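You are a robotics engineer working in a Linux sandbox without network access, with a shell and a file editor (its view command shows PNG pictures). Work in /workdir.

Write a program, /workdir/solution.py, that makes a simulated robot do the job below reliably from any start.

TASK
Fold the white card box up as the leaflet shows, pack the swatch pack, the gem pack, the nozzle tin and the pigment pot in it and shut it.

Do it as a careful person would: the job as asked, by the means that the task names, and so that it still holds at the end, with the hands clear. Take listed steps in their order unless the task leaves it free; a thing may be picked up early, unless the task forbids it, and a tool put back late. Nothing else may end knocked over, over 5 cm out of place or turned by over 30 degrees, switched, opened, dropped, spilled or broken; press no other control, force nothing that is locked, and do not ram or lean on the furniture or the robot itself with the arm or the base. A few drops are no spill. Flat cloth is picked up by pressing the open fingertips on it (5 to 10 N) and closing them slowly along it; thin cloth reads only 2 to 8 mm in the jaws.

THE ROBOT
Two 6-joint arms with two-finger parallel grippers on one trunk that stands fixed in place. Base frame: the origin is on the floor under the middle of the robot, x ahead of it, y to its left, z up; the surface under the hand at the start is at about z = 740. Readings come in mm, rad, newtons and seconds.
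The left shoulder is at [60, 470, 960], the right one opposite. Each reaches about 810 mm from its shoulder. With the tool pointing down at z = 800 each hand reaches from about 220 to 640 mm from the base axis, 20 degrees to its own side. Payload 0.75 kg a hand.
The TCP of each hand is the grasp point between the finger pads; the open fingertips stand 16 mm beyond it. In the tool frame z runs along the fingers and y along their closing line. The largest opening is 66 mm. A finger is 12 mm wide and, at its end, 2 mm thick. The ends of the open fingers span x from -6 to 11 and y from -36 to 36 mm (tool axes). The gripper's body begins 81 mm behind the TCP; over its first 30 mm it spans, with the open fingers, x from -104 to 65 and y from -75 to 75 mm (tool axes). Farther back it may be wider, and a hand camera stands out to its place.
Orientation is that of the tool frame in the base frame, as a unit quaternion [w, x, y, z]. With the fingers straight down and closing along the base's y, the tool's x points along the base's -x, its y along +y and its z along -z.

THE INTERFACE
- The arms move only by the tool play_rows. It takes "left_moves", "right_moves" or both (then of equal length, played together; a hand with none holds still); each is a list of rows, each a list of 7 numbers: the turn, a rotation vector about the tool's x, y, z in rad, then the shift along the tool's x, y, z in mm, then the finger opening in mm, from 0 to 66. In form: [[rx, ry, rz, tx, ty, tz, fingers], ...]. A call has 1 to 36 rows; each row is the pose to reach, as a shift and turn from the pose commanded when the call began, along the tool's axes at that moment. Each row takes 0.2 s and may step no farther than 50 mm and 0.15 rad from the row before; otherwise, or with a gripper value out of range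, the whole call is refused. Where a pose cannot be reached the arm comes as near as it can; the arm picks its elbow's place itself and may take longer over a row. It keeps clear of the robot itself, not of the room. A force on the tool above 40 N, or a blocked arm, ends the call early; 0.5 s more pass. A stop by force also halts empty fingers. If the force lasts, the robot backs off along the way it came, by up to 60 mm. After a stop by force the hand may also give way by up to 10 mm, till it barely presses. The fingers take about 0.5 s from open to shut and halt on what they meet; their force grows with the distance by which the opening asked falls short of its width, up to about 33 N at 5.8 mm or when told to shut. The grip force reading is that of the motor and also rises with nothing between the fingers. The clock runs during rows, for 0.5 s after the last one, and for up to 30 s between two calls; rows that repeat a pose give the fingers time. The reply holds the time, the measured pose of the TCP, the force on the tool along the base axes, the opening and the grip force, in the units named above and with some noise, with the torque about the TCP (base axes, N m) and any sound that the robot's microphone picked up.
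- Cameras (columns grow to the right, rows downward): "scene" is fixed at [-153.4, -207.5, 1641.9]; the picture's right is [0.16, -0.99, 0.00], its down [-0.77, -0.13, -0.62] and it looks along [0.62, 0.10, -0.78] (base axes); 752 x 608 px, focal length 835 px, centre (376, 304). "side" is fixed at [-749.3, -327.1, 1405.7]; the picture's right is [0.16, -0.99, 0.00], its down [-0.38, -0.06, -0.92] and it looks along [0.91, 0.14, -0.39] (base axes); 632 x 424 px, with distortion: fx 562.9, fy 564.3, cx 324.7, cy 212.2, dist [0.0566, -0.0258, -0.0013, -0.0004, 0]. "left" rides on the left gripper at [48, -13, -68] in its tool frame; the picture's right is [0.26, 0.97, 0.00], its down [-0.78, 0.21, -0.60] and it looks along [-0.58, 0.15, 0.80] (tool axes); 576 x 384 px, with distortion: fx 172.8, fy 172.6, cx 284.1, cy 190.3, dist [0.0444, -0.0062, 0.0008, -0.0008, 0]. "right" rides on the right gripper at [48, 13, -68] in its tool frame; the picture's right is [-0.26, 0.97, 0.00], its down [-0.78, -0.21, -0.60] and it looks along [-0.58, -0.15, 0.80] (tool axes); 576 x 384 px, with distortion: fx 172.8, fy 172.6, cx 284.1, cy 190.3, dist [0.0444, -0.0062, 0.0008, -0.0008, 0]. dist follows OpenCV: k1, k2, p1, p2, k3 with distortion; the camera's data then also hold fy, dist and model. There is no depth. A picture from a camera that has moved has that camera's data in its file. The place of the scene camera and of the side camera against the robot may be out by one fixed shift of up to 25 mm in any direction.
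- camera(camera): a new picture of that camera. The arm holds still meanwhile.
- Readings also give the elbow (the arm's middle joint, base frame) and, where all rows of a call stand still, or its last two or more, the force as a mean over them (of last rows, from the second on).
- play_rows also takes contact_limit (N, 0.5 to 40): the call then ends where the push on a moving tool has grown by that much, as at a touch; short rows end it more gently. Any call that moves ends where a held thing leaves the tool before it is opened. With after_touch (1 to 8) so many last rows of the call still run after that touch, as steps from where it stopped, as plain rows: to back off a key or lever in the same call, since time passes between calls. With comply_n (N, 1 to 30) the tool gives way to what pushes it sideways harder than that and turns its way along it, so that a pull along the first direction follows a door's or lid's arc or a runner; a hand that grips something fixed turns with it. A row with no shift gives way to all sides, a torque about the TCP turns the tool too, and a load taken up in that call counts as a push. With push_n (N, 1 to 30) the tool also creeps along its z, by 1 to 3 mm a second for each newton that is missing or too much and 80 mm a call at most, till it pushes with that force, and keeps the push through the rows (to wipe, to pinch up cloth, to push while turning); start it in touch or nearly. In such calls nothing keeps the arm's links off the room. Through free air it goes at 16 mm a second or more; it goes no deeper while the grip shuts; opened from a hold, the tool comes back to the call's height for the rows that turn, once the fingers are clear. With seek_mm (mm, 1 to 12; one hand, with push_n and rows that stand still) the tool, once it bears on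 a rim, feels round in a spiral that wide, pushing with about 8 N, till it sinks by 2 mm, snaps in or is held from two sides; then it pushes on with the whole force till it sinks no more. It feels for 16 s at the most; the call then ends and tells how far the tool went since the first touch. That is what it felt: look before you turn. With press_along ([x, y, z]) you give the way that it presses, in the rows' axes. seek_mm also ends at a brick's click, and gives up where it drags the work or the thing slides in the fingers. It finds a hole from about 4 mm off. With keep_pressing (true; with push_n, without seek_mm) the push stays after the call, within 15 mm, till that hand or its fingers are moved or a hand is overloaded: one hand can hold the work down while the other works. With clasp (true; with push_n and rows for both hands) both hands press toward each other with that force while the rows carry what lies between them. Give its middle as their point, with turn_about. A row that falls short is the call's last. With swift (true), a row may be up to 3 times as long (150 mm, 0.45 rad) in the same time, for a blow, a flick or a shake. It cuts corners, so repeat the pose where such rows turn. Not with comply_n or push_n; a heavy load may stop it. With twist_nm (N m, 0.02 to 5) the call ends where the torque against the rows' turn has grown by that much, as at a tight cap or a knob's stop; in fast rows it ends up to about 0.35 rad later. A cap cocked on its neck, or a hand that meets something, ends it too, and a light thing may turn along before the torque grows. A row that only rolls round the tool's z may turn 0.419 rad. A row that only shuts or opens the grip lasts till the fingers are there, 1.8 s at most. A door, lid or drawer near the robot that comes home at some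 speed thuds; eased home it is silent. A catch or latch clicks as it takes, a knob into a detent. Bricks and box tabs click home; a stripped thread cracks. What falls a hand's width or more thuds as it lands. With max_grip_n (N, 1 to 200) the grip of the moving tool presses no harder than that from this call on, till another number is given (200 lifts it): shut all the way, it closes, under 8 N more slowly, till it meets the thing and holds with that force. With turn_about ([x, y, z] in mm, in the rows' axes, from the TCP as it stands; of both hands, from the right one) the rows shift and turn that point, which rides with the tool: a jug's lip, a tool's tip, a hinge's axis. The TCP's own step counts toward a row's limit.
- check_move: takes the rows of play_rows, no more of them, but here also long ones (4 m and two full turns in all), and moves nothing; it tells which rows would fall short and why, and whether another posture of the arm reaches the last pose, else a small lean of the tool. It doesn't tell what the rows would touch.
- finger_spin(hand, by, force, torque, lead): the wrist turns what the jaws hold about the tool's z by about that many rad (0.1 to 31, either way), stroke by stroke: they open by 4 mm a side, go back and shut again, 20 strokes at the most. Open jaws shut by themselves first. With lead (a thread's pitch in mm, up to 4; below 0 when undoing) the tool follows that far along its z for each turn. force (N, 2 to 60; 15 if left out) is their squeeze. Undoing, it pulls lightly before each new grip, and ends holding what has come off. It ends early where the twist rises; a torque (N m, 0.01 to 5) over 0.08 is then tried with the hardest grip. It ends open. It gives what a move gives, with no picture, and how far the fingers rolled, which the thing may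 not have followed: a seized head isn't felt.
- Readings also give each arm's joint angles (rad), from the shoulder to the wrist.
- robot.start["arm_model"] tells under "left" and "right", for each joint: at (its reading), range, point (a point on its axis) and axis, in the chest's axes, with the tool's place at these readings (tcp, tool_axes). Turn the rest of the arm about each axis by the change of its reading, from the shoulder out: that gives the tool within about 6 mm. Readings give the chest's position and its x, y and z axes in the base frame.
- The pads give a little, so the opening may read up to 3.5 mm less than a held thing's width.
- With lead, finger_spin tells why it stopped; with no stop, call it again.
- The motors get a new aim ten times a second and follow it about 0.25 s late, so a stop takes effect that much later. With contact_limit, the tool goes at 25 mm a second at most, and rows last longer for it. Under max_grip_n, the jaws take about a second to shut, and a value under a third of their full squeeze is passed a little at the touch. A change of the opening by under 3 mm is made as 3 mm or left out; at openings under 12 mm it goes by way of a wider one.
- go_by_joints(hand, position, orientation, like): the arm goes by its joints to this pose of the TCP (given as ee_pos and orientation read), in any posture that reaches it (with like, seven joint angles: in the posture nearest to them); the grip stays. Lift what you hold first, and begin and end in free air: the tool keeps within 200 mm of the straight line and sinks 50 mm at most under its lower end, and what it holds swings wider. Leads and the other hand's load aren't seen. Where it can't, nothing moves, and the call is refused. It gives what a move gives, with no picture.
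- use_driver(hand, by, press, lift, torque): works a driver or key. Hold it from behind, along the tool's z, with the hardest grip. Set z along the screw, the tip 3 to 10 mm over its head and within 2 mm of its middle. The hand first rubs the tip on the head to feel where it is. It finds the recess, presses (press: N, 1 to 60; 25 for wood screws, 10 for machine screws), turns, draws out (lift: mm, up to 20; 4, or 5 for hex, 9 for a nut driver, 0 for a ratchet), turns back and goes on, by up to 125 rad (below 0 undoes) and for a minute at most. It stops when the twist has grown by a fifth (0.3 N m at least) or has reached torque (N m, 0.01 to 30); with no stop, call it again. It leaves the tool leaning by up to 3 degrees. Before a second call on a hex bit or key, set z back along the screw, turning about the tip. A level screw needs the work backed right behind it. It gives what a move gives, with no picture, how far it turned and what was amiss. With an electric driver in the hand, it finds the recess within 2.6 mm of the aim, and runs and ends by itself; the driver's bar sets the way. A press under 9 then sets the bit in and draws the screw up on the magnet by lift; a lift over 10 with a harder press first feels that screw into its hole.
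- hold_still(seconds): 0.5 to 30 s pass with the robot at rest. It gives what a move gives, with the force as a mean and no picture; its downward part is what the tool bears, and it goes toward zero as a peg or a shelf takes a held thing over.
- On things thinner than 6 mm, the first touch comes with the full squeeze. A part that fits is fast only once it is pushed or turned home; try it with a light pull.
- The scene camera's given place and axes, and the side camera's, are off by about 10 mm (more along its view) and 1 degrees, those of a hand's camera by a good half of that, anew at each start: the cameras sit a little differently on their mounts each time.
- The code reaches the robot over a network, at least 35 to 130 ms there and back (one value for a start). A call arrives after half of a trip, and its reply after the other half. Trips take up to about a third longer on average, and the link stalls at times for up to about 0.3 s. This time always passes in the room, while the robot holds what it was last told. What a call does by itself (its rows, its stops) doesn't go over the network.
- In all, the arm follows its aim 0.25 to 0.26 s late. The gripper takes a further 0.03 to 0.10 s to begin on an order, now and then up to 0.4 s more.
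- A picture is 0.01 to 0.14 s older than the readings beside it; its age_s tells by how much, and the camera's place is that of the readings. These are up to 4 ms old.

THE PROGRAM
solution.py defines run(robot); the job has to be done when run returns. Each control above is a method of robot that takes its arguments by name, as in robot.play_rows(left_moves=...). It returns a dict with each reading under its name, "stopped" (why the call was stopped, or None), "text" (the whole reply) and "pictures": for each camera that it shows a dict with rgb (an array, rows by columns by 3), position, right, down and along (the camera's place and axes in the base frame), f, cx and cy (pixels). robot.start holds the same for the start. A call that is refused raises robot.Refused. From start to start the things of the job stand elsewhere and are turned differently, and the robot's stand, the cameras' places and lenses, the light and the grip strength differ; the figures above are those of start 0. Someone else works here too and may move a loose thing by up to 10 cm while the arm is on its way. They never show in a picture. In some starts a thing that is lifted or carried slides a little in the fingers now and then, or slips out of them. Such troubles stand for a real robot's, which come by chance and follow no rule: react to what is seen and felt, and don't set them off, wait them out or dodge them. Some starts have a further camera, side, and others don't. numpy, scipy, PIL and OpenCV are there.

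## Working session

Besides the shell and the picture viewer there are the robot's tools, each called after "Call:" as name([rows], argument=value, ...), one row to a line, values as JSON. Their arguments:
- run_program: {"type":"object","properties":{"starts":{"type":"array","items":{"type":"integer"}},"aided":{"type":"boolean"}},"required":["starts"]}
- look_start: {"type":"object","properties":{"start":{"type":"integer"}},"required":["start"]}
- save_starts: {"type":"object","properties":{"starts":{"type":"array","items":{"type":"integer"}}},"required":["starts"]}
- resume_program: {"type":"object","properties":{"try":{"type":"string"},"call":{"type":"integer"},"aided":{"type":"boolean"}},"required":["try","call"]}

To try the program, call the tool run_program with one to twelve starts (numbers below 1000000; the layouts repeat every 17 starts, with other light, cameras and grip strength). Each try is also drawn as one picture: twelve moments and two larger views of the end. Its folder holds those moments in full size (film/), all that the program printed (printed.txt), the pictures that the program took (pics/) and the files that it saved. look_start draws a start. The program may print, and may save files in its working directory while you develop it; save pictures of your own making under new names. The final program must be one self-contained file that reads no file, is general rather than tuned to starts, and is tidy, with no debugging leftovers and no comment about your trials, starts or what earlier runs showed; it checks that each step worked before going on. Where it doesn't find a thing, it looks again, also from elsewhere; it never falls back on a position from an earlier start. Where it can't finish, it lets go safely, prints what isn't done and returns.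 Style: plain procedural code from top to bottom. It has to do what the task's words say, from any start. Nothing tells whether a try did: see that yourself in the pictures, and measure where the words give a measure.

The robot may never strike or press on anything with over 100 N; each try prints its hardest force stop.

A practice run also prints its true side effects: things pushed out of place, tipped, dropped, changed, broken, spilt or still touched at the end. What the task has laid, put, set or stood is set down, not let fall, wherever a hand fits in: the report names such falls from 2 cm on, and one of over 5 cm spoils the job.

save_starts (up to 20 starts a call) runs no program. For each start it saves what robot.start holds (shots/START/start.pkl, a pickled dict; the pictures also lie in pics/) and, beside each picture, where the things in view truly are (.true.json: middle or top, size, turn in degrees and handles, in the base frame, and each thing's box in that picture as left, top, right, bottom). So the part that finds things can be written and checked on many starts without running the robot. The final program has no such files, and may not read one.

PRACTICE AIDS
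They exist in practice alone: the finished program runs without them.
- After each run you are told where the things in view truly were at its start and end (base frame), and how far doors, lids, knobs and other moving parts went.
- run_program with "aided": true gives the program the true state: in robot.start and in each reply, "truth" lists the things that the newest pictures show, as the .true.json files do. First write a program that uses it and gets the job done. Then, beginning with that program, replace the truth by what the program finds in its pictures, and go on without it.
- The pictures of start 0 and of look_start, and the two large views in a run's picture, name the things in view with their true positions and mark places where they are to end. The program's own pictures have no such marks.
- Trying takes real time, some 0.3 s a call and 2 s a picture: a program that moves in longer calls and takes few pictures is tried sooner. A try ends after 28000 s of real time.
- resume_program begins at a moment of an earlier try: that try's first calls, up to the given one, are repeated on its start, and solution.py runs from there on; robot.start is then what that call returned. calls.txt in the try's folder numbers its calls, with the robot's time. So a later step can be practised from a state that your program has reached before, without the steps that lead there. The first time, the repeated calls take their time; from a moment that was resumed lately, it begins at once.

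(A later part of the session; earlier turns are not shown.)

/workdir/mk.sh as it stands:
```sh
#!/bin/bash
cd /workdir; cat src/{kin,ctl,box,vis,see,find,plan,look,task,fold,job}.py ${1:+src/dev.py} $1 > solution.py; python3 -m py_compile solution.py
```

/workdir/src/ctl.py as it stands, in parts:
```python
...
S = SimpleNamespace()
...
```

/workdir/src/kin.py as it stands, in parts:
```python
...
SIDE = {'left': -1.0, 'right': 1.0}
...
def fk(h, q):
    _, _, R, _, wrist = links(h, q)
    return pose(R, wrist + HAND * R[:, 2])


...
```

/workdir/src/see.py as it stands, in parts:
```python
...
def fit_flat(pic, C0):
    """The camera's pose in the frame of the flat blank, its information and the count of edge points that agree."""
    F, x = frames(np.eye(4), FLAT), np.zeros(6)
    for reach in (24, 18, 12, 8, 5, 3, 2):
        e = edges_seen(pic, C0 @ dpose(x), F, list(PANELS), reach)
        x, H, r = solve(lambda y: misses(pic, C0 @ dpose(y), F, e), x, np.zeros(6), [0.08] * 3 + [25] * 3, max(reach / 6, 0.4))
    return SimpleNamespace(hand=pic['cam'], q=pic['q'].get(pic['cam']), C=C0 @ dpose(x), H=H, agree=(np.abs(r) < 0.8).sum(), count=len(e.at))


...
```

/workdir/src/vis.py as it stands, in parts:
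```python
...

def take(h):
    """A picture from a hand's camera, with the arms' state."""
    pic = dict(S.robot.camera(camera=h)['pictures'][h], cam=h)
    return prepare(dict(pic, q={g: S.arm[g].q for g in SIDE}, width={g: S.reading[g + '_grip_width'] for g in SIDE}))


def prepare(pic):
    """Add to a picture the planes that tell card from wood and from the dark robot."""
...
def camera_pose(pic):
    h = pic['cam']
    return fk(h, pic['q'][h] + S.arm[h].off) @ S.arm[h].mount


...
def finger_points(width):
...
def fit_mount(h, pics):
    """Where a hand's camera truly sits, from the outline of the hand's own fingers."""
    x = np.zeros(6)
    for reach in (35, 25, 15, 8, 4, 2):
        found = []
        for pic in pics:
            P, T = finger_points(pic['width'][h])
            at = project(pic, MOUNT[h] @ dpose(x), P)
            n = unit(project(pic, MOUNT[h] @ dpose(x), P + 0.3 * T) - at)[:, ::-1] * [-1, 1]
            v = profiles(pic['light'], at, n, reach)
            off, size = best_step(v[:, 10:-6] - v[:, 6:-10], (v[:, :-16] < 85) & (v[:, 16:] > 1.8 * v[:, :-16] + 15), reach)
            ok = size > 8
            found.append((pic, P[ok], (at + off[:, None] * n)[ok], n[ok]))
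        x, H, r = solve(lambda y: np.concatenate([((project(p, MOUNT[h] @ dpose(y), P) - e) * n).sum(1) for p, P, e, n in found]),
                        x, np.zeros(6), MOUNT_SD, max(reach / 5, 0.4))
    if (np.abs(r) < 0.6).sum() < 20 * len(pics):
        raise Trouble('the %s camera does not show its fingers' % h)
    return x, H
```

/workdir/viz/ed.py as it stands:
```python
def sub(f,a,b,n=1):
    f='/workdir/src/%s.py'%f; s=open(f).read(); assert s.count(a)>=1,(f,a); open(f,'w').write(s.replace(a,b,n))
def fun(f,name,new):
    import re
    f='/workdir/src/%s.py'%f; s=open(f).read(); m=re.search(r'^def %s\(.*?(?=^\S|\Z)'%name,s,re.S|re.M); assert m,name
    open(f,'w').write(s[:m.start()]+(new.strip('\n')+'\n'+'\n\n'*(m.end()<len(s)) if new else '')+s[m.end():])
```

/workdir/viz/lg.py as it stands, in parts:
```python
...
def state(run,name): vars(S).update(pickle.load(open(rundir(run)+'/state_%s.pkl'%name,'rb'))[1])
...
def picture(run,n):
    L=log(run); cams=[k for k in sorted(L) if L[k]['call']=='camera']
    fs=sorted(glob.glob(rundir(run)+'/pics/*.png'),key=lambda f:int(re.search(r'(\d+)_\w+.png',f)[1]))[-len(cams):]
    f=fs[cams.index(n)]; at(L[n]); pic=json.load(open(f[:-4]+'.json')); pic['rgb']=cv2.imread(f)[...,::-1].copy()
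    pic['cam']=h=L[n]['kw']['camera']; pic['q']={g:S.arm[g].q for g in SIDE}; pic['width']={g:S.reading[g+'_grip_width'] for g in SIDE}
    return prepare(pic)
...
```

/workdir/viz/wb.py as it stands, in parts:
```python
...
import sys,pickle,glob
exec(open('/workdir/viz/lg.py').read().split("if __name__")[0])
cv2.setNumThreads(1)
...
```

View /workdir/start0/pics/000_scene.png

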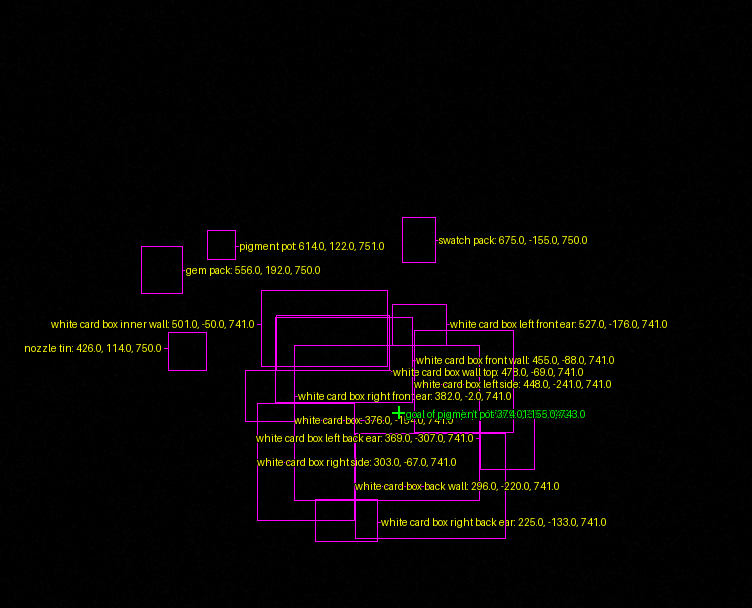

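```bash
cd /workdir && python3 - <<'E'
exec(open('/workdir/viz/ed.py').read())
fun('vis','take','''
def take(h):
    """A picture from a hand's camera, with that arm's state."""
    return prepare(dict(S.robot.camera(camera=h)['pictures'][h], cam=h, q=S.arm[h].q, width=S.reading[h + '_grip_width']))
''')
sub('vis',"fk(h, pic['q'][h] + S.arm[h].off)","fk(h, pic['q'] + S.arm[h].off)")
sub('vis',"finger_points(pic['width'][h])","finger_points(pic['width'])")
sub('see',"q=pic['q'].get(pic['cam'])","q=pic['q']")
s=open('viz/lg.py').read()
s=s.replace("pic['q']={g:S.arm[g].q for g in SIDE}; pic['width']={g:S.reading[g+'_grip_width'] for g in SIDE}","pic['q']=S.arm[h].q if h in SIDE else None; pic['width']=S.reading.get(h+'_grip_width')")
open('viz/lg.py','w').write(s)
E
cat src/task.py
```

```text
# ---------------------------------------------------------------- coming down on things

def arrive(o, hover=8.0):
    """Come down from the first pose of an option to just over its second, and correct the sag there."""
    move(o.hand, shift(hover * UP) @ o.T[1], 12)
    settle(o.hand)


def press(o, force):
    """Set the fingertips down on the box."""
    travel(o.hand, o.T[0], o.width[0])
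    check_box(o.hand)
    arrive(o)
    move(o.hand, shift(-UP) @ o.T[1], 2.5)
    lean(o.hand, -force * UP)


def lift_off(h, rise=70.0):
    S.arm[h].push = np.zeros(3)
    move(h, shift(6 * UP) @ aimed(h), 3)
    move(h, shift((rise - 6) * UP) @ aimed(h), 16)


def let_go():
    """Stop pushing, ease the jaws and lift whichever hand is low."""
    S.held = None
    for h, a in S.arm.items():
        a.push, a.bias, a.aim, a.adrift = np.zeros(3), np.zeros(6), a.q, True
        low = S.B[2, 3] + 110 - where(h)[2, 3]
        if low > 0:
            try:
                set_grip(h, min(S.reading[h + '_grip_width'] + 10, 66))
                lift_off(h, low + 10)
            except (Trouble, S.robot.Refused) as trouble:
                print('While letting go:', trouble)


# ---------------------------------------------------------------- carrying the items

SLOTS = {'swatch pack': (-28, 32), 'gem pack': (-32, -32), 'nozzle tin': (29, -32), 'pigment pot': (35, 32)}
ITEM_GRIP = 9


def is_round(name):
    return np.ptp(ITEMS[name][:, 0]) < np.ptp(ITEMS[name][:, 1]) + 1


def plan_grasps(name):
    """Ways to take an item across its width: squarely by its middle or, failing that, by one end and askew."""
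    half, width, dots = ITEMS[name][:, 0].max(), np.ptp(ITEMS[name][:, 1]), np.concatenate([raised_dots(), room_dots(name)])
    odd = [(5, 0, 0)] if is_round(name) else list(product((0.55 * half, -0.55 * half), (0, 15, -15, 28, -28), (0, 12, -12)))
    for ways in ([(0, 0, 0)], odd):
        options = []
        for (along, skew, slant), yaw, tilt in product(ways, range(0, 360, 20 if is_round(name) else 180), range(-50, 51, 5 if ways is odd else 10)):
            R = rz(np.radians(yaw + skew + 90)) @ stance(tilt, slant, 1)
            T = S.items[name] @ pose(R, rz(np.radians(yaw)) @ [along, 0, 12.5 + abs(slant) / 4] - R @ [TIP[0], 0, 8])
            span = (width + 12 * abs(np.sin(np.radians(skew)))) / np.cos(np.radians(skew)) + abs(slant) / 4
            options += [option(h, [shift(85 * UP) @ T, T], min(span + gap, 66), abs(tilt) / 60 + 6 / gap + abs(skew) / 30 + abs(slant) / 12,
                               tilt=abs(tilt), span=span, square=ways is not odd) for h, gap in product(SIDE, (26, 12))]
        options = ranked(options, dots)
        if options:
            break
    return options


def plan_carry(name, goals):
    """How to take an item and set it down at one of the goals, each a pose and a cost; into the box it goes only in a square grip."""
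    at, grasps, options = S.items[name], plan_grasps(name), []
    for g in [g for kind in product(SIDE, range(0, 51, 5)) for g in [g for g in grasps if (g.hand, g.tilt) == kind][:3]]:
        for goal, cost in goals:
            T, boxed = goal @ inv(at) @ g.T[1], goal[2, 3] > S.B[2, 3] + 1
            if g.square or not boxed:
                options.append(option(g.hand, [shift((72 if boxed else 40) * UP) @ T, T], min(g.span + 11, 66), g.score + cost, grasp=g, goal=goal))
    return best(options, np.concatenate([raised_dots(), room_dots(name)]), 'carry the ' + name, lambda o: approachable(o) and approachable(o.grasp))


def hover_over(name, plan):
    """Hold a hand over an item and look at it, till it is seen where it was expected; gives the plan for it as it lies."""
    for _ in range(4):
        o, before = plan(), S.items[name]
        park(OTHER[o.hand])
        travel(o.hand, o.grasp.T[0], 66)
        found = find_item(name, [take(o.hand)])
        if not found:
            seek_item(name)
            found = [S.items[name]]
        off = place_of(before)[2] - place_of(found[0])[2]
        S.items[name] = found[0] @ pose(rz(off if is_round(name) else np.pi * np.round(off / np.pi)), [0, 0, 0])
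        if np.linalg.norm((S.items[name] - before)[:3, 3]) < 15:
            o = plan()
            park(OTHER[o.hand])
            travel(o.hand, o.grasp.T[0], o.grasp.width[0])
            return o
    raise Trouble('the %s does not show from close by' % name)


def carry_item(name, goals):
    """Pick an item up and set it down at one of the goals."""
    o = hover_over(name, lambda: plan_carry(name, goals()))
    h, grasp, width = o.hand, o.grasp, np.ptp(ITEMS[name][:, 1])
    arrive(grasp, 24)
    move(h, grasp.T[1], 5)
    set_grip(h, 0, ITEM_GRIP)
    if not width - 8 < S.reading[h + '_grip_width'] < grasp.span + 4:
        raise Trouble('the %s is not in the jaws' % name)
    S.held, S.in_hand = name, inv(where(h)) @ S.items[name]
    S.in_hand[1, 3] = 0
    S.former.pop(name, None)
    over, down = shift(o.goal[:3, 3] - apply(o.T[1], S.in_hand[:3, 3])) @ o.T
    try:
        lift_off(h, over[2, 3] - down[2, 3])
        travel(h, over)
        if o.goal[2, 3] > S.B[2, 3] + 1:
            check_box(h)
        arrive(option(h, [over, down], 0), 26)
        if S.reading[h + '_grip_width'] < width - 8:
            raise Trouble('the %s has slipped' % name)
        move(h, shift(-2 * UP) @ down, 4)
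    except Trouble:
        if S.reading[h + '_grip_width'] > width - 8:
            put_back(h, grasp)
        raise
    S.held, S.items[name] = None, o.goal
    set_grip(h, o.width[0])
    lift_off(h, over[2, 3] - down[2, 3])


def put_back(h, grasp):
    lift_off(h, max(grasp.T[0][2, 3] - aimed(h)[2, 3], 10))
    travel(h, grasp.T[0])
    move(h, grasp.T[1], 6)


def free_places(name, keep_off, nearer=0.0):
    """Poses on the bare table for an item, clear of the points given and of all other things, also of where these last lay."""
    spots = GRID[::3, ::3].reshape(-1, 3) * [1, 1, 0] + S.B[2, 3] * UP
    things = np.concatenate([room_dots(name)] + [apply(T, ITEMS[n]) for n, T in S.former.items() if n != name])
    room = [cKDTree(P[:, :2]).query(spots[:, :2])[0] - spare for P, spare in ((keep_off, 25), (things, 0), (S.leaflet, 30))]
    room = np.min(room + [on_table(spots) + 15, spots[:, 0] - PLATFORM_X - 30], 0) - ITEMS[name][:, 0].max() - 22
    goals, trip = [], np.linalg.norm(spots - S.items[name][:3, 3], axis=1) / 500 + np.maximum(np.abs(spots[:, 1]) - 500, 0) / 150
    for h in SIDE:
        far = np.linalg.norm((spots - shoulder(h))[:, :2], axis=1)
        cost = np.maximum(far - 520 + nearer, 0) / 70 + np.maximum(far - 620, 0) / 25 + trip + np.exp(-room / 20)
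        for k in [k for k in np.argsort(cost) if room[k] > 0 and 300 < far[k] < 720][:25]:
            home = np.arctan2(*(spots[k] - shoulder(h))[1::-1])
            goals += [(box_pose([*spots[k, :2], home + a, spots[k, 2]]), cost[k]) for a in np.radians(np.arange(0, 360, 45 if is_round(name) else 90))]
    return goals


def clear_way(places, margin, later=()):
    """Set aside the items that lie where the box is to stand or to pass, if may be also clear of where it is to go later."""
    soon, ever = [np.concatenate([apply(box_pose(x) @ inv(S.B), box_dots()) for x in row]) for row in (places, [*places, *later])]
    tree = cKDTree(soon[:, :2])
    for name in [n for n in ITEMS if n not in S.packed]:
        def goals():
            return free_places(name, ever) + [(T, cost + 2) for T, cost in free_places(name, soon) * bool(later)]
        persist(lambda: tree.query(apply(S.items[name], ITEMS[name])[:, :2])[0].min() > margin,
                lambda: carry_item(name, goals), None, 'the %s lies in the way' % name)


def in_box(name):
    """Whether an item lies on the floor of the box, clear of where the wings and the flap come down."""
    P = apply(inv(S.B) @ S.items[name], ITEMS[name])
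    return bool(-72 < P[:, 0].min() and P[:, 0].max() < 64 and np.abs(P[:, 1]).max() < 78)


def pack(name):
    """Put an item into its place in the box, by way of a handier place where one grip will not do."""
    def slot():
        u, v = SLOTS[name]
        behind = [apply(inv(S.B) @ S.items[n], ITEMS[n])[:, 0].max() for n in S.packed if SLOTS[n][1] == v]
        half = ITEMS[name][:, 0].max()
        u = min(max([u] + [end + half + 6 for end in behind]), 56.5 - half)
        return [(S.B @ pose(rz(np.radians(a)), [u, v, CARD]), 0.0) for a in range(0, 360, 20 if is_round(name) else 180)]
    try:
        plan_carry(name, slot())
    except Trouble:
        return carry_item(name, lambda: free_places(name, box_dots(), 100))
    carry_item(name, slot)
    found = find_item(name, look(), CARD) or find_item(name, look(twice=True), CARD)
    if found:
        S.items[name] = found[0]
    if in_box(name):
        S.packed.add(name)


# ---------------------------------------------------------------- sliding the box

HANDY = np.array([402.0, 5.0, np.radians(92)])
BASE_SPOTS = [(u, v, CARD) for u in (-35, -10, 15, 35) for v in (-44, -22, 0, 22, 44)]


def toward(goal):
    step = np.r_[goal[:3], S.B[2, 3]] - place_of(S.B)
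    step[2] = (step[2] + np.pi) % (2 * np.pi) - np.pi
    return step


def standing_room(places):
    """For poses of the box, how far it keeps from the leaflet and the walls, and how far its base lies within the table."""
    own, T = apply(inv(S.B), box_dots()[::2]), np.array([box_pose(x) for x in places])
    P = carry(T, own)
    walls = -(P @ S.walls[:, :3].T + S.walls[:, 3]).max((1, 2), initial=-99)
    return np.minimum(cKDTree(S.leaflet).query(P)[0].min(1), walls), on_table(carry(T, prism(SQUARE * [55, 80], 0))).min(1)


def standing_places():
    """Poses in which the box stands free between the arms, the handiest first."""
    places = np.array([[*HANDY + [x, y, np.radians(a)], S.B[2, 3]] for x, y, a in product(range(-70, 41, 10), range(-105, 61, 15), range(-36, 37, 6))])
    clear, borne = standing_room(places)
    cost = (((places[:, :3] - HANDY) / [20, 35, 0.25]) ** 2).sum(1) + 8 * np.exp(-clear / 25) + 3 * np.exp(-borne / 12)
    return [places[k] for k in np.argsort(cost) if clear[k] > 20 and borne[k] > 0]


def plan_slide(goal):
    """The hands' paths for the next leg toward a pose, and the poses on the way: one hand shifts the box, two also turn it."""
    now, step = place_of(S.B), toward(goal)
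    inside = [(73, 0, 56.5)] if S.packed else [(35, 0, CARD), (0, 0, CARD), (20, 40, CARD), (20, -40, CARD)] + [(105, 0, CARD)] * bool(S.ang['front wall'] < 3)
    on_lid = [(u, v, CARD) for u in (-215, -170) for v in (-30, 0, 30)] * bool(S.ang['back wall'] < 6)
    shares = [(1, 1), (0.5, 0.5)] * bool(abs(step[2]) > 0.04) + [(0.6, 0), (0.3, 0)] * bool(abs(step[2]) > 0.04 and np.hypot(*step[:2]) > 30)
    for along, round_ in shares + [(1, 0)] * bool(np.hypot(*step[:2]) > 6) + [(0, 0.5)] * bool(abs(step[2]) > 0.1):
        places = [now + step * [along, along, round_, 0] * f for f in np.linspace(0, 1, 6)]
        clear, borne = standing_room(places)
        if clear.min() < min(clear[0], 14) - 3 or borne.min() < min(borne[0], 0) - 25:
            continue
        moves = [box_pose(x) @ inv(S.B) for x in places]
        dots, found = [np.concatenate([apply(D, raised_dots()), S.leaflet]) for D in moves[:1] + moves], []
        for spots in [inside] + [on_lid] * bool(round_):
            options = [option(o.hand, [o.T[0]] + [D @ o.T[1] for D in moves], 0, o.cost - abs(apply(inv(S.B), o.T[1, :3, 3])[0]) / 200 * round_)
                       for o in holds(spots, [0])]
            found.append(ranked(options, dots))
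        if all(found) and not round_:
            return found[0][:1], places
        pairs = [(a.score + b.score + 1.5 * strain(arm_gaps(h, a.T[1:], a.width[1:], b.T[1:], b.width[1:]).diagonal().min(keepdims=True) - 15), a, b)
                 for h in SIDE for a in [o for o in found[0] if o.hand == h][:12] for b in [o for o in found[-1] if o.hand != h][:12]]
        score, *pair = min(pairs, key=lambda p: p[0], default=[99])
        if score < 50:
            return pair, places
    raise Trouble('no way fits to slide the box')


def slide_leg(goal):
    """Press the fingertips on the box and slide it toward a pose."""
    hands, places = plan_slide(goal)
    clear_way(places, 30, [places[-1] + (toward(goal) - toward(places[-1])) * f for f in np.linspace(0.2, 1, 5)])
    if len(hands) == 1:
        park(OTHER[hands[0].hand])
    else:
        park(hands[1].hand)
    for o in hands:
        press(o, 8)
    start = {o.hand: where(o.hand)[:3, 3] - aimed(o.hand)[:3, 3] for o in hands}
    rows = int(max(np.linalg.norm(o.T[2, :3, 3] - o.T[1, :3, 3]) for o in hands) / 6) + 1
    play({o.hand: [joints_for(o.hand, shift(-UP) @ A @ dpose(dlog(inv(A) @ T) * (k + 1) / rows))
                   for A, T in zip(o.T[1:], o.T[2:]) for k in range(rows)] for o in hands})
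    play({h: [joints_for(h, shift((miss - where(h)[:3, 3] + aimed(h)[:3, 3]) * [1, 1, 0]) @ aimed(h))] for h, miss in start.items()}, ramp=3)
    moved = box_pose(places[-1]) @ inv(S.B)
    S.items.update({name: moved @ S.items[name] for name in S.packed})
    S.B = moved @ S.B
    for o in hands:
        lift_off(o.hand)


def slide(goal, near=7.0):
    persist(lambda: np.hypot(*toward(goal)[:2]) < near and abs(toward(goal)[2]) < 0.05, lambda: slide_leg(goal), {}, 'the box does not slide into place', 8)


def feasible(plan, place):
    """Whether a step could be planned with the box at a pose, with some room to spare."""
    kept = S.B, S.items
    S.B, S.items, S.slack = box_pose(place), {}, 5.0
    try:
        return bool(plan())
    except Trouble:
        return False
    finally:
        (S.B, S.items), S.slack = kept, 0.0


def fitted(plan):
    """Plan a step, first sliding the box to where the arms can do it if need be."""
    clear_way([place_of(S.B)], 25)
    try:
        return plan()
    except Trouble:
        places = standing_places()
    for _ in range(30):
        if places and feasible(plan, places[0]):
            slide(places[0])
            clear_way([place_of(S.B)], 45)
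            break
        places = [x for x in places if np.linalg.norm((x - places[0])[:3] / [14, 20, 0.13]) > 1]
    return plan()


def attempt(action):
    """Whether an action ran to its end; if not, the hands let go."""
    try:
        action()
        S.trusted = False
        return True
    except (Trouble, S.robot.Refused) as trouble:
        print('Trying again:', trouble)
        let_go()
        return False


def persist(done, action, ranges, failure, tries=5, shapes=({},)):
    """Repeat an action, and unless it worked and `ranges` is None a look at the box, till it is done."""
    for _ in range(tries):
        if done():
            return
        if not attempt(action) or ranges is not None:
            look(ranges, shapes)
    if not done():
        raise Stuck(failure)
```

```bash
cd /workdir && cat src/fold.py
```

```text
# ---------------------------------------------------------------- folding

TILTS = (-40, -30, -20, -10, 0, 10, 20, 30, 40)
FRONT = ('front wall', 'wall top', 'inner wall')
SIDES = ('right side', 'left side')
WINGS = ('right lid wing', 'left lid wing')
EARS = ('right front ear', 'left front ear', 'right back ear', 'left back ear')
SHUT = {'back wall': 88.0, 'lid': 92.0, 'lid flap': 87.0}
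PIN = 22
ROLL = {21: (-11, 99, 55, 66), 45: (-26, 88, 50, 59), 68: (-34, 73, 37, 53), 88: (-33, 59, 26, 46), 100: (-28, 49, 15, 38),
        115: (-27, 40, 8, 36), 130: (-25, 30, 4, 32), 150: (-18, 20, 0, 23), 170: (-11, 14, 0, 14)}


def pinned(F, way, pin, roll, width):
    """The tool pose with the inner fingertip on the card, `pin` mm inside of a crease, and the hand rolled inward."""
    tilt, flip, w = way
    return F @ on_tip(stance(tilt, -roll, flip), [-pin, w, CARD / 2 - 1], -flip * width / 2)


def plan_pin(name, rows, tilts):
    """A posture for rows of (pin, roll, opening) at a crease."""
    F, rim, options = crease_frame(name), PANELS[name].rim, []
    span = rim[rim[:, 0] > PANELS[name].length - 4, 1].max()
    for way in product(tilts, (1, -1), span * np.linspace(-0.8, 0.8, 7)):
        poses = [shift(UP) @ pinned(F, way, *row) for row in rows]
        widths = [row[2] for row in rows[:1] + rows]
        options += [option(h, [shift(70 * UP) @ poses[0]] + poses, widths, abs(way[0]) / 40 + abs(way[2]) / span / 4, way=way) for h in SIDE]
    level = [n for n in family([name]) if n == name or S.ang[n] < 45]
    return best(options, np.concatenate([raised_dots(without=level), room_dots()]), 'fold the ' + name)


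def pin_down(name, rows, tilts, force=PIN):
    """Press the inner fingertip down by a crease; gives the hand and its pose for any (pin, roll, opening)."""
    o = fitted(lambda: plan_pin(name, rows, tilts))
    F = crease_frame(name)
    park(OTHER[o.hand])
    press(o, force)
    return o.hand, lambda *row: pinned(F, o.way, *row)


def nip_up(name, passes, top=46):
    """Raise a panel with one hand: one fingertip pins the crease, the other finger nips the edge, and the hand rolls."""
    length, flat = PANELS[name].length, S.ang[name] < 12
    wide = min(length + 12, 66)
    h, at = pin_down(name, [(6, -3, wide), (3, top / 2, length), (3, top, length - 12)], (-12, -6, 0, 6, 12), 1 if flat else PIN)
    if flat:
        move(h, at(8, -3, length + 5), 2, length + 5, max_grip_n=200)
        lean(h, -PIN * UP)
    for again in range(passes):
        move(h, at(3, 0 if again else -3, length * np.cos(np.radians(S.ang[name]))), 4, 0, max_grip_n=11)
        lean(h, -PIN * UP)
        if flat and not again:
            move(h, at(3, 1, length), 0.5)
        width = S.reading[h + '_grip_width']
        move(h, [at(3, top * k / 3, max(width - 2, 10)) for k in (1, 2, 3)], 5)
        wait(2)
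        if flat and not again and S.reading[h + '_grip_width'] < length / 2:
            raise Trouble('the jaws have lost the edge of the ' + name)
        S.ang[name] = 0.55 * (S.ang[name] + top)
        S.arm[h].push = -12 * UP
        move(h, [at(3, top * 2 / 3, (width + wide) / 2), at(3, top / 3, wide), at(3, 0, wide)], 7, [(width + wide) / 2, wide, wide])
    lift_off(h)


def lay_over(name, top):
    """Pin the card well inside of a raised panel and close the jaws, which lays the panel over toward the angle `top`."""
    length = PANELS[name].length
    pin = min(60 - length * np.cos(np.radians(S.ang[name])), length + 5)
    roll = np.interp(top, [90, 130], [6, 26 + 9 * (pin < 40)])
    r = np.radians(roll)
    a = min(np.radians(top), np.pi / 2 + r + np.arcsin(min(pin * np.cos(r) / length, 1)))
    end = (1.5 + pin * np.sin(a) - 1.5 * np.cos(a)) / np.sin(a - r)
    rows = [(pin, 0, 66), (pin, roll / 2, max(59, end)), (pin, roll, max(47, end)), (pin, roll, (max(47, end) + end) / 2), (pin, roll, end)]
    h, at = pin_down(name, rows, TILTS)
    move(h, [at(*row) for row in rows[1:]], 3, [row[2] - 1.5 for row in rows[1:]], max_grip_n=200 if top > 100 else 7)
    wait(3)
    lean(h, -8 * UP)
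    move(h, [at(*row) for row in rows[-2::-1]], 5, [row[2] for row in rows[-2::-1]])
    S.ang[name] = max(0.58 * np.degrees(a), S.ang[name])
    lift_off(h)


def stand_up(name, least, top):
    """Work a panel till it stays at the angle `least` or more, laying it over a little farther each time."""
    tops = iter(range(top, 360, 5))

    def work():
        if S.ang[name] < 53:
            nip_up(name, 3 if S.ang[name] < 20 else 2 if S.ang[name] < 38 else 1)
        else:
            lay_over(name, next(tops))
    persist(lambda: S.ang[name] >= least, work, {name: (0, 102)}, 'the %s does not stay up' % name, 11)


def plan_held(names, options, shapes, what):
    """How one hand may take panels through a row of shapes while the other holds the base down."""
    swept = [raised_dots(a) for a in shapes]
    workers = ranked(options, [np.concatenate([raised_dots(a, without=names), room_dots()]) for a in shapes], swept)
    spots = BASE_SPOTS * bool(workers)
    around = np.unique(np.concatenate(swept + [room_dots()]).round(), axis=0)
    return best_pair(workers, ranked(holds(spots, (60, 26), frames(S.B, S.ang)[names[0]][:3, 3]), around), what)


def hold_for(worker, holder):
    """Put the holding hand down on the base and bring the working hand to its start."""
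    park(worker.hand)
    press(holder, 21)
    travel(worker.hand, worker.T[0], worker.width[0])
    arrive(worker, 3)
    return worker.hand, worker


def plan_ear(name):
    F = crease_frame(name)
    out, inward = F[:3, 0], unit(F[:3, 2] * [1, 1, 0])
    G = pose(np.array([-inward, np.cross(UP, -inward), UP]).T, apply(F, [0, -27 * np.sign(F[2, 1]), 0]) + 7 * UP)
    sense = np.sign(out @ G[:3, 1])
    steps = np.r_[S.ang[name], S.ang[name], np.linspace(S.ang[name], 164, 9)]
    a = np.radians(steps)
    clear = np.r_[40, 22, 3 + 5 * np.abs(np.sin(a[2:]))]
    ahead, inside = 42 * np.cos(a) + clear * np.sin(a), 42 * np.sin(a) - clear * np.cos(a)
    path = list(zip(-inside, sense * ahead, np.r_[70, np.zeros(len(steps) - 1)], np.interp(steps, [90, 160], [0, -12])))
    options = [option(h, [G @ pose(stance(-sense * tilt, slant + more, flip), p) @ shift(-TIP - [0, flip * 23, 0]) for *p, more in path],
                      46, abs(tilt - 25) / 40 + abs(slant - 5) / 30)
               for h, tilt, slant, flip in product(SIDE, (15, 20, 25, 30, 35), (0, 5, 10), (1, -1))]
    return plan_held([name, PANELS[name].parent], options, [{name: a} for a in steps], 'fold the ' + name)


def fold_ear(name):
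    """Swing an ear in with the pad of one finger, low down so that the side wall stays upright."""
    h, o = hold_for(*fitted(lambda: plan_ear(name)))
    move(h, o.T[1:], 5)
    wait(3)
    move(h, o.T[9:4:-1], 8)
    S.ang[name] = 85
    S.ang[PANELS[name].parent] = min(S.ang[PANELS[name].parent], 80)
    lift_off(h)
    lift_off(OTHER[h])


def sweeps(F, rows, places, tilts=TILTS):
    """Ways to take a fingertip along rows of (x, z, slant, opening, finger: 1 outer, -1 inner) in the frame of a crease."""
    return [option(h, [F @ on_tip(stance(tilt, slant, flip), [x, w, z], finger * flip * wide / 2) for x, z, slant, wide, finger in rows],
                   [r[3] for r in rows], abs(tilt) / 60 + abs(w) / 150) for h, tilt, flip, w in product(SIDE, tilts, (1, -1), places)]


def on_inner_wall(angles, r, gap):
    """The spot `r` mm along the inner wall and `gap` mm off its outer face, as (x, z) in the frame of the front wall's crease."""
    return apply(inv(crease_frame('front wall')) @ frames(S.B, {**S.ang, **dict(zip(FRONT, angles))})['inner wall'], [r, 0, -CARD / 2 - gap])[[0, 2]]


def plan_front():
    now = tuple(S.ang[n] for n in FRONT)
    shapes = [np.maximum(a, now) for a in [now] * 3 + [(7, 2, 16), (15, 5, 19), (26, 8, 22), (38, 9, 24), (55, 10, 27), (72, 11, 31), (90, 12, 35)]]
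    edges = [on_inner_wall(a, 50.6, -CARD / 2) for a in shapes]
    rows = [(edges[0][0] + 10, z, 12, 66) for z in (70, 1.5)] + [(x - 4, max(z - 13, 1.5), 12, 66) for x, z in edges[2:7]]
    rows += [(*on_inner_wall(a, 36, 0), slant, wide) for a, slant, wide in zip(shapes[7:], (16, 21, 26), (52, 40, 32))]
    options = sweeps(crease_frame('front wall'), [r + (1,) for r in rows], (-10, 0, 10))
    return plan_held(FRONT, options, [dict(zip(FRONT, a)) for a in shapes], 'raise the front wall')


def raise_front():
    """Crease the inner wall, get a finger under its edge and push the front upright with it."""
    if S.ang['front wall'] + S.ang['inner wall'] < 10:
        S.ang.update(zip(FRONT, (0.0, 0.0, 0.0)))
        nip_up('inner wall', 1, 32)
        look()
        S.ang['inner wall'] = 12.0
    h, o = hold_for(*fitted(plan_front))
    move(h, o.T[1:], 4, o.width[1:])
    wait(3)
    move(h, [o.T[8], o.T[7], shift(35 * S.B[:3, 0]) @ o.T[7]], 10, 66)
    S.ang.update(zip(FRONT, (45, 1, 22)))
    lift_off(h, 50)
    lift_off(OTHER[h])


def front_stands():
    """Whether the front is high enough for the jaws to come down behind the inner wall."""
    return on_inner_wall([S.ang[n] for n in FRONT], 41, 24)[1] > 48


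def roll_rows():
    """The inner fingertip's way for the inner wall's bends in ROLL; the outer one keeps the front upright, and raises it if it is creased already."""
    now, top, inner = [S.ang[n] for n in FRONT]
    if top + inner > 70:
        spots = [apply(pitch(a), [38, 0, -3])[[0, 2]] + [-38, 54] for a in np.linspace(min(now, 50), 86, 4)]
        lead = [(x, z, 55, 66) for x, z in [spots[0] + [35, 55], spots[0] + [35, 0]] + spots]
    else:
        spots = [on_inner_wall((a, top, inner), 41, gap) for a, gap in ((now, 24), (now, 3), ((2 * now + 86) / 3, 0), ((now + 2 * 86) / 3, 0))]
        lead = [(x, z, slant, wide) for (x, z), slant, wide in zip([spots[0] + [0, 55]] + spots, (40, 40, 42, 50, 55), (56, 56, 58, 64, 66))]
    return lead + [row for a, row in ROLL.items() if a > min(top + inner - 10, 60)]


def plan_lock():
    """One hand's roll and pinch of the front, the other's hold on the base meanwhile, and its press on the wall's top."""
    F = crease_frame('front wall')
    around = np.concatenate([raised_dots(without=FRONT + EARS[:2]), room_dots()])
    rolls = ranked(sweeps(F, [r + (-1,) for r in roll_rows()], (-35, -20, 20, 35), (-30, -20, -10, 10, 20, 30)), around)
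    presses = []
    for w, way, tilt, roll in product((-62, -48, 48, 62), range(0, 360, 20), (10, 20, 30, 40), (0, 90, 180, 270)):
        R = rz(np.radians(way)) @ stance(tilt, 0, 1) @ rz(np.radians(roll))
        if abs(R[0, 0]) > 0.75 and (roll % 180 or R[0, 0] * R[2, 0] > 0):
            T = S.B @ on_tip(R, [72, w, 58.5])
            presses += [option(h, [T @ shift(-40 * UP), T], 0, tilt / 60) for h in SIDE]
    ends = [option(o.hand, o.T[-1:], 10, score=o.score, whole=o) for o in rolls]
    end, push = best_pair(ends, ranked(presses, room_dots()), 'lock the front wall', 3, (0, 1))
    holders = ranked(holds(BASE_SPOTS, (60, 26), F[:3, 3]), np.concatenate([raised_dots(dict(zip(FRONT, (85, 15, 80)))), room_dots()]))
    return end.whole, best_pair([end.whole], holders, 'roll the front wall')[1], push


def draw_back(push):
    """Take the fingertips off the top of the wall that the other hand holds; if they stick in its seam, rock them free."""
    g, near = push.hand, push.T[1] @ shift(-15 * UP)
    outward = unit(np.cross(UP, apply(near, TIP) - apply(where(OTHER[g]), TIP))) @ near[:3, :3]
    rocks = [turn(v) for v in (0.45 * outward, -0.5 * UP, 0.5 * UP, [0, 0.35, 0], [0, -0.35, 0])] * 2
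    lift_off(g, 8)
    move(g, push.T[0], 16)
    while np.linalg.norm(miss(g)) > 10:
        if not rocks:
            raise Stuck('a fingertip is caught in the front wall')
        R = rocks.pop(0)
        move(g, [near, near @ pose(R, TIP - R @ TIP)], 4)
        move(g, push.T[0], 8)


def lock_front():
    """Roll the inner wall down over the ears, pinch it to the front wall and press on the wall's top till the tabs click."""
    roll, holder, push = fitted(plan_lock)
    h, g = roll.hand, push.hand
    park(h)
    press(holder, 21)
    travel(h, roll.T[0], roll.width[0])
    move(h, roll.T[1], 15)
    settle(h)
    for part, force, below in ((slice(2, -6), 0, 75), (slice(-6, -4), 6, 59), (slice(-4, -2), 10, 56.5), (slice(-2, None), 10, 54)):
        S.arm[h].push = -force * UP
        move(h, roll.T[part], 4, roll.width[part])
        if apply(inv(S.B) @ where(h), TIP)[2] > below:
            raise Trouble('the inner wall does not go down past the ears')
    set_grip(h, 0)
    wait(3)
    lean(h, -min(17, 31 - 0.65 * miss(h)[2]) * UP)
    for _ in range(30):
        wait(2)
        if S.reading[h + '_grip_width'] < 12:
            break
    else:
        raise Trouble('the inner wall does not fold flat')
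    push.T = shift(max(apply(inv(S.B) @ where(h), TIP)[0] - 73, 0) * S.B[:3, 0]) @ push.T
    lean(h, -7 * UP)
    S.ang.update(zip(FRONT, (90, 58, 121)))
    lift_off(g)
    travel(g, push.T[0], 0)
    arrive(push)
    for force, aside in ((25, 0), (29, 0), (30, -2), (30, 2)):
        if S.clicks < 2:
            set_grip(h, 0)
            if aside:
                lift_off(g, 8)
            move(g, shift(aside * S.B[:3, 0] - UP) @ push.T[1], 2.5)
            lean(g, -force * UP)
        for eased in ((7.2, 200), (11, 200), (0, 7)):
            if S.clicks < 2:
                set_grip(h, *eased)
                wait(2)
    set_grip(h, 0)
    draw_back(push)
    park(g)
    lean(h, 0 * UP)
    set_grip(h, 30)
    lift_off(h)
    if S.clicks < 2:
        S.ang.update(zip(FRONT, (55, 33, 68)))
        raise Trouble('the tabs did not click')


def press_wall():
    """Press the top of the locked front wall level, with the fingertips' edge across it."""
    poses = [(S.B @ pose(R, [70, v, 56.5] - R @ TIP), abs(slant) / 60 + abs(v) / 150) for v, slant, flip in product((0, -40, 40), TILTS, (1, -1))
             for R in [rz(np.pi / 2) @ stance(0, slant, flip)]]
    options = [option(h, [shift(60 * UP) @ T, T], 0, cost) for h in SIDE for T, cost in poses]
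    o = best(options, np.concatenate([raised_dots(without=FRONT + EARS[:2]), room_dots()]), 'press the front wall down')
    park(OTHER[o.hand])
    press(o, 29)
    wait(3)
    lift_off(o.hand)


def lid_shape(total):
    back = min(0.62 * total, 90)
    return {'back wall': back, 'lid': total - back}


def plan_raise():
    totals, options = [0, 0, 12, 25, 40, 55, 67, 78], []
    shapes = [lid_shape(t) for t in totals]
    for h, (wing, s), along, flip in product(SIDE, zip(WINGS, (1, -1)), (-15, 0), (1, -1)):
        spots = [apply(frames(S.B, {**S.ang, **a})[wing], [24, s * along, 0]) for a in shapes]
        turns = [S.B[:3, :3] @ ry(np.radians(max(0.3 * t, t - 48))) @ rz(s * np.pi / 2) @ stance(0, -3, flip) for t in totals]
        poses = [pose(R, p - R @ TIP) for R, p in zip(turns, spots)]
        options.append(option(h, [shift(60 * UP) @ poses[0]] + poses[1:], [30, 30] + [3] * 6))
    return plan_held(('base',) + WINGS, options, shapes, 'raise the lid')


def raise_lid():
    """Take the lid by a wing and lift it, so that it stays well off the table."""
    h, o = hold_for(*fitted(lambda: (plan_shut(22, 0), plan_raise()))[1])
    move(h, o.T[1], 3)
    set_grip(h, 0)
    move(h, o.T[2:], 8)
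    wait(3)
    move(h, o.T[[6, 5, 4]], 10)
    set_grip(h, 30)
    move(h, o.T[4] @ shift(-60 * UP), 12)
    S.ang.update({'back wall': 22, 'lid': 0.1})
    lift_off(OTHER[h])


def astride(slope, bend, on_lid, on_flap):
    """Place, tilt and opening that put one fingertip on the lid and the other on its flap (box frame), so far from their corner."""
    F = frames(np.eye(4), {**S.ang, 'back wall': 90, 'lid': 90 - slope, 'lid flap': bend})
    a, b = apply(F['lid'], [PANELS['lid'].length - on_lid, 0, -1.5]), apply(F['lid flap'], [on_flap, 0, -1.5])
    tilt, width = max(np.arctan2(a[2] - b[2], b[0] - a[0]), 0.22), np.linalg.norm(b - a)
    return b - width / 2 * ry(tilt)[:, 0], np.degrees(tilt), width


def plan_push(back, lid):
    """Ways to push the lid over from these angles, and then to back the box; a lid that is creased already is pushed by its hinge."""
    if lid > 36:
        path = [({'back wall': a}, 10, gap) for a, gap in zip([back] * 3 + list(np.linspace(back, 90, 6)), (45, 45, 20, 6, 0, 0, 0, 0, 0))]
    else:
        path = [(lid_shape(total) if total > back + lid else {'back wall': back}, r, gap) for total, r, gap in
                ((0, 170, 34), (0, 170, 34), (0, 125, 34), (55, 120, 6), (75, 110, 0), (95, 75, 0), (115, 55, 0), (130, 55, 0), (143, 55, 0))]
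    spots = [apply(frames(S.B, {**S.ang, **shape})['lid'], [r, 0, -1.5 - gap]) for shape, r, gap in path]
    spots = [spots[0] + 100 * UP] + spots[1:] + list(apply(S.B, [(-80, 0, 95), (-98, 0, 68), (-92, 0, 43), (-81.6, 0, 43)]))
    shapes, options = [shape for shape, _, _ in path + path[-1:] * 4], []
    for h, tilt, flip in product(SIDE, (45, 55), (1, -1)):
        turns = [S.B[:3, :3] @ ry(-np.radians(tilt if k < 5 else 55)) @ rz(np.pi / 2) @ stance(0, 0, flip) for k in range(len(spots))]
        options.append(option(h, [pose(R, p - R @ TIP) for R, p in zip(turns, spots)], [0] * 10 + [25, 50, 50]))
    return ranked(options, [np.concatenate([raised_dots(a, without=('lid', 'lid flap', 'back wall')), room_dots()]) for a in shapes],
                  [raised_dots(a) for a in shapes])


def plan_shut(back, lid):
    """One hand's push on the lid, the other's hold on the front wall meanwhile, and its tuck of the flap (the last pose lets the flap go)."""
    def on_lid(slope, tilt, width):
        rear = apply(frames(np.eye(4), {**S.ang, 'back wall': 90, 'lid': 90 - slope})['lid'], [125, 0, -1.5])
        return rear + width / 2 * ry(np.radians(tilt))[:, 0], tilt, width
    holders, tucks, rest = [], [], np.clip(S.ang['lid flap'], 55, 85)
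    for h, way, flip in product(SIDE, (-20, 0, 20), (1, -1)):
        T = S.B @ on_tip(rz(np.radians(way)) @ stance(0, 40, flip), [70.5, 0, 56.5])
        holders.append(option(h, [shift(50 * UP) @ T, T], 0, abs(way) / 40))
    push, hold = best_pair(plan_push(back, lid), ranked(holders, room_dots()), 'shut the lid')
    rows = [astride(*r) for r in ((44, rest, 18, 32), (32, rest, 18, 32), (31, 90, 18, 32), (28, 108, 18, 31), (19, 108, 18, 30), (13.5, 106, 18, 26))]
    rows += [on_lid(*r) for r in ((13, 30, 36), (12, 16, 48), (6, 10, 48), (0, 10, 48), (32, 6, 66))]
    for flip, tilt in product((1, -1), (-15, 0, 15)):
        poses = [S.B @ pose(stance(tilt, t, flip), p - stance(tilt, t, flip) @ TIP) for p, t, _ in rows]
        tucks.append(option(hold.hand, [poses[0] @ shift(-40 * UP)] + poses, [r[2] for r in rows[:1] + rows], abs(tilt) / 20))
    return push, hold, best_pair(ranked(tucks, room_dots()), [option(push.hand, push.T[8:9], 0, score=0)], 'tuck the flap')[0]


def tuck_flap(tuck):
    """Bend the flap in and lower the lid; jaws that stay too wide are on the flap's edge, and take it anew."""
    g, h, ahead = tuck.hand, OTHER[tuck.hand], S.B[:3, 0]
    for _ in range(3):
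        for k, force in enumerate((3, 5, 5, 5, 2, 0, 0, 0), 3):
            S.arm[h].push, S.arm[g].push = force * ahead, -force * ahead
            play({h: [S.arm[h].aim]})
            move(g, tuck.T[k], 3, tuck.width[k])
            if k < 7 and S.reading[g + '_grip_width'] > tuck.width[k] + 6:
                break
        else:
            return
        S.arm[h].push, S.arm[g].push = np.zeros(3), np.zeros(3)
        play({h: [S.arm[h].aim]})
        set_grip(g, 60)
        move(g, tuck.T[-1], 4, tuck.width[-1])
        move(g, tuck.T[2], 3, tuck.width[2])
    raise Trouble('the flap does not go in')


def shut_lid():
    """One hand pushes the lid over and then backs the box; the other holds the front wall, then tucks the flap in and presses the lid home."""
    push, hold, tuck = fitted(lambda: plan_shut(S.ang['back wall'], S.ang['lid']))
    h, g, ahead = push.hand, hold.hand, S.B[:3, 0]
    park(h)
    press(hold, 29)
    wait(2)
    lean(g, -23 * UP)
    travel(h, push.T[0], 0)
    move(h, push.T[1:6], 10)
    move(h, push.T[6:9], 6)
    lean(h, -5 * UP * (S.ang['lid'] > 36))
    S.ang.update({'back wall': 55, 'lid': 30})
    S.arm[g].push = np.zeros(3)
    move(g, [shift(8 * UP) @ hold.T[1], shift(45 * ahead + 25 * UP) @ hold.T[1], shift(45 * ahead) @ tuck.T[0], tuck.T[0]], 14, [0, 0, 50, tuck.width[0]])
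    settle(g)
    move(g, tuck.T[1:3], 4, tuck.width[1:3])
    S.arm[h].push = np.zeros(3)
    move(h, push.T[9:12], 10, push.width[9:12])
    move(h, push.T[12], 3)
    tuck_flap(tuck)
    wait(4)
    S.ang.update(SHUT)
    move(h, push.T[[11, 10]], 10)
    lift_off(g, 90)
    lift_off(h)


def press_lid():
    """Press the tucked lid down by its front edge, feeling its height, till it lies flush with the walls."""
    spots = [(48, v, PANELS['back wall'].length + CARD) for v in (0, -20, 20)]
    o = fitted(lambda: best(holds(spots, [0]), room_dots(), 'press the lid down'))
    h, flush = o.hand, o.T[1][2, 3]
    park(OTHER[h])
    travel(h, o.T[0], 0)
    arrive(o, 35)
    for _ in range(10):
        over = where(h)[2, 3] - flush
        if over > 0 and aimed(h)[2, 3] > flush - 22:
            move(h, shift(-min(over + 1.5, 14) * UP) @ aimed(h), 2.5)
    wait(3)
    if where(h)[2, 3] > flush + 3:
        raise Trouble('the lid does not go all the way down')
    S.ang.update(SHUT)
    lift_off(h, 90)
```

```bash
cd /workdir && ./mk.sh src/expA.py && cat src/expA.py && cat out.sh
```

```text
def run(robot): harness(robot,steps)
#!/bin/bash
# compact view of dev logs: out.sh RUNPREFIX [steps, e.g. 58: only these steps and any with trouble are shown]
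for d in /workdir/runs/$1*; do echo "##### $(basename $d)"; python3 - "$d/out.txt" "${2:-12345678}" <<'PY'
import sys,re
t=open(sys.argv[1]).read()
t=re.sub(r'\n    look\[\d+\] n1',' ->',t); t=re.sub(r'\n    look\[\d+\]',' ->',t); t=re.sub(r'\n    hover',' hover',t); t=re.sub(r'    views.*\| res','    res',t); t=re.sub(r' err (-?\d,){2}-?[01] ',' ',t)
t=re.sub(r'\n *## (\d+) stopped in.*?(?=\nTrying)',r' ##\1',t); t=re.sub(r' \(the readings.*?measured one|; the commanded pose is now the measured one','',t); t=t.replace('the force on the tool passed its limit at','FORCE').replace('stopped in row','row').replace('Trying again:','!!').replace('## ','#').replace('heard click, click','click')
t=re.sub(r'=(-?\d+)/(-?\d+)',lambda m:'='+m[2] if abs(int(m[1])-int(m[2]))<3 else m[0],t); t=re.sub(r' top=86/\d+| in=93/\d+','',t)
t=re.sub(' +',' ',t).replace('\n [',' [').replace('\n!!',' !!').replace('\n #',' #')
k=0
for part in re.split(r'\n(?===)',t):
    m=re.match(r'== (\d)',part); k=int(m[1])+1 if m else k+1
    if str(k) in sys.argv[2] or '!!' in part or 'FAIL' in part or 'Looking' in part: print(re.sub(r'^== (\d) call (\d+) t \d+',r'S%d@\2'%k,part))
PY
done
```

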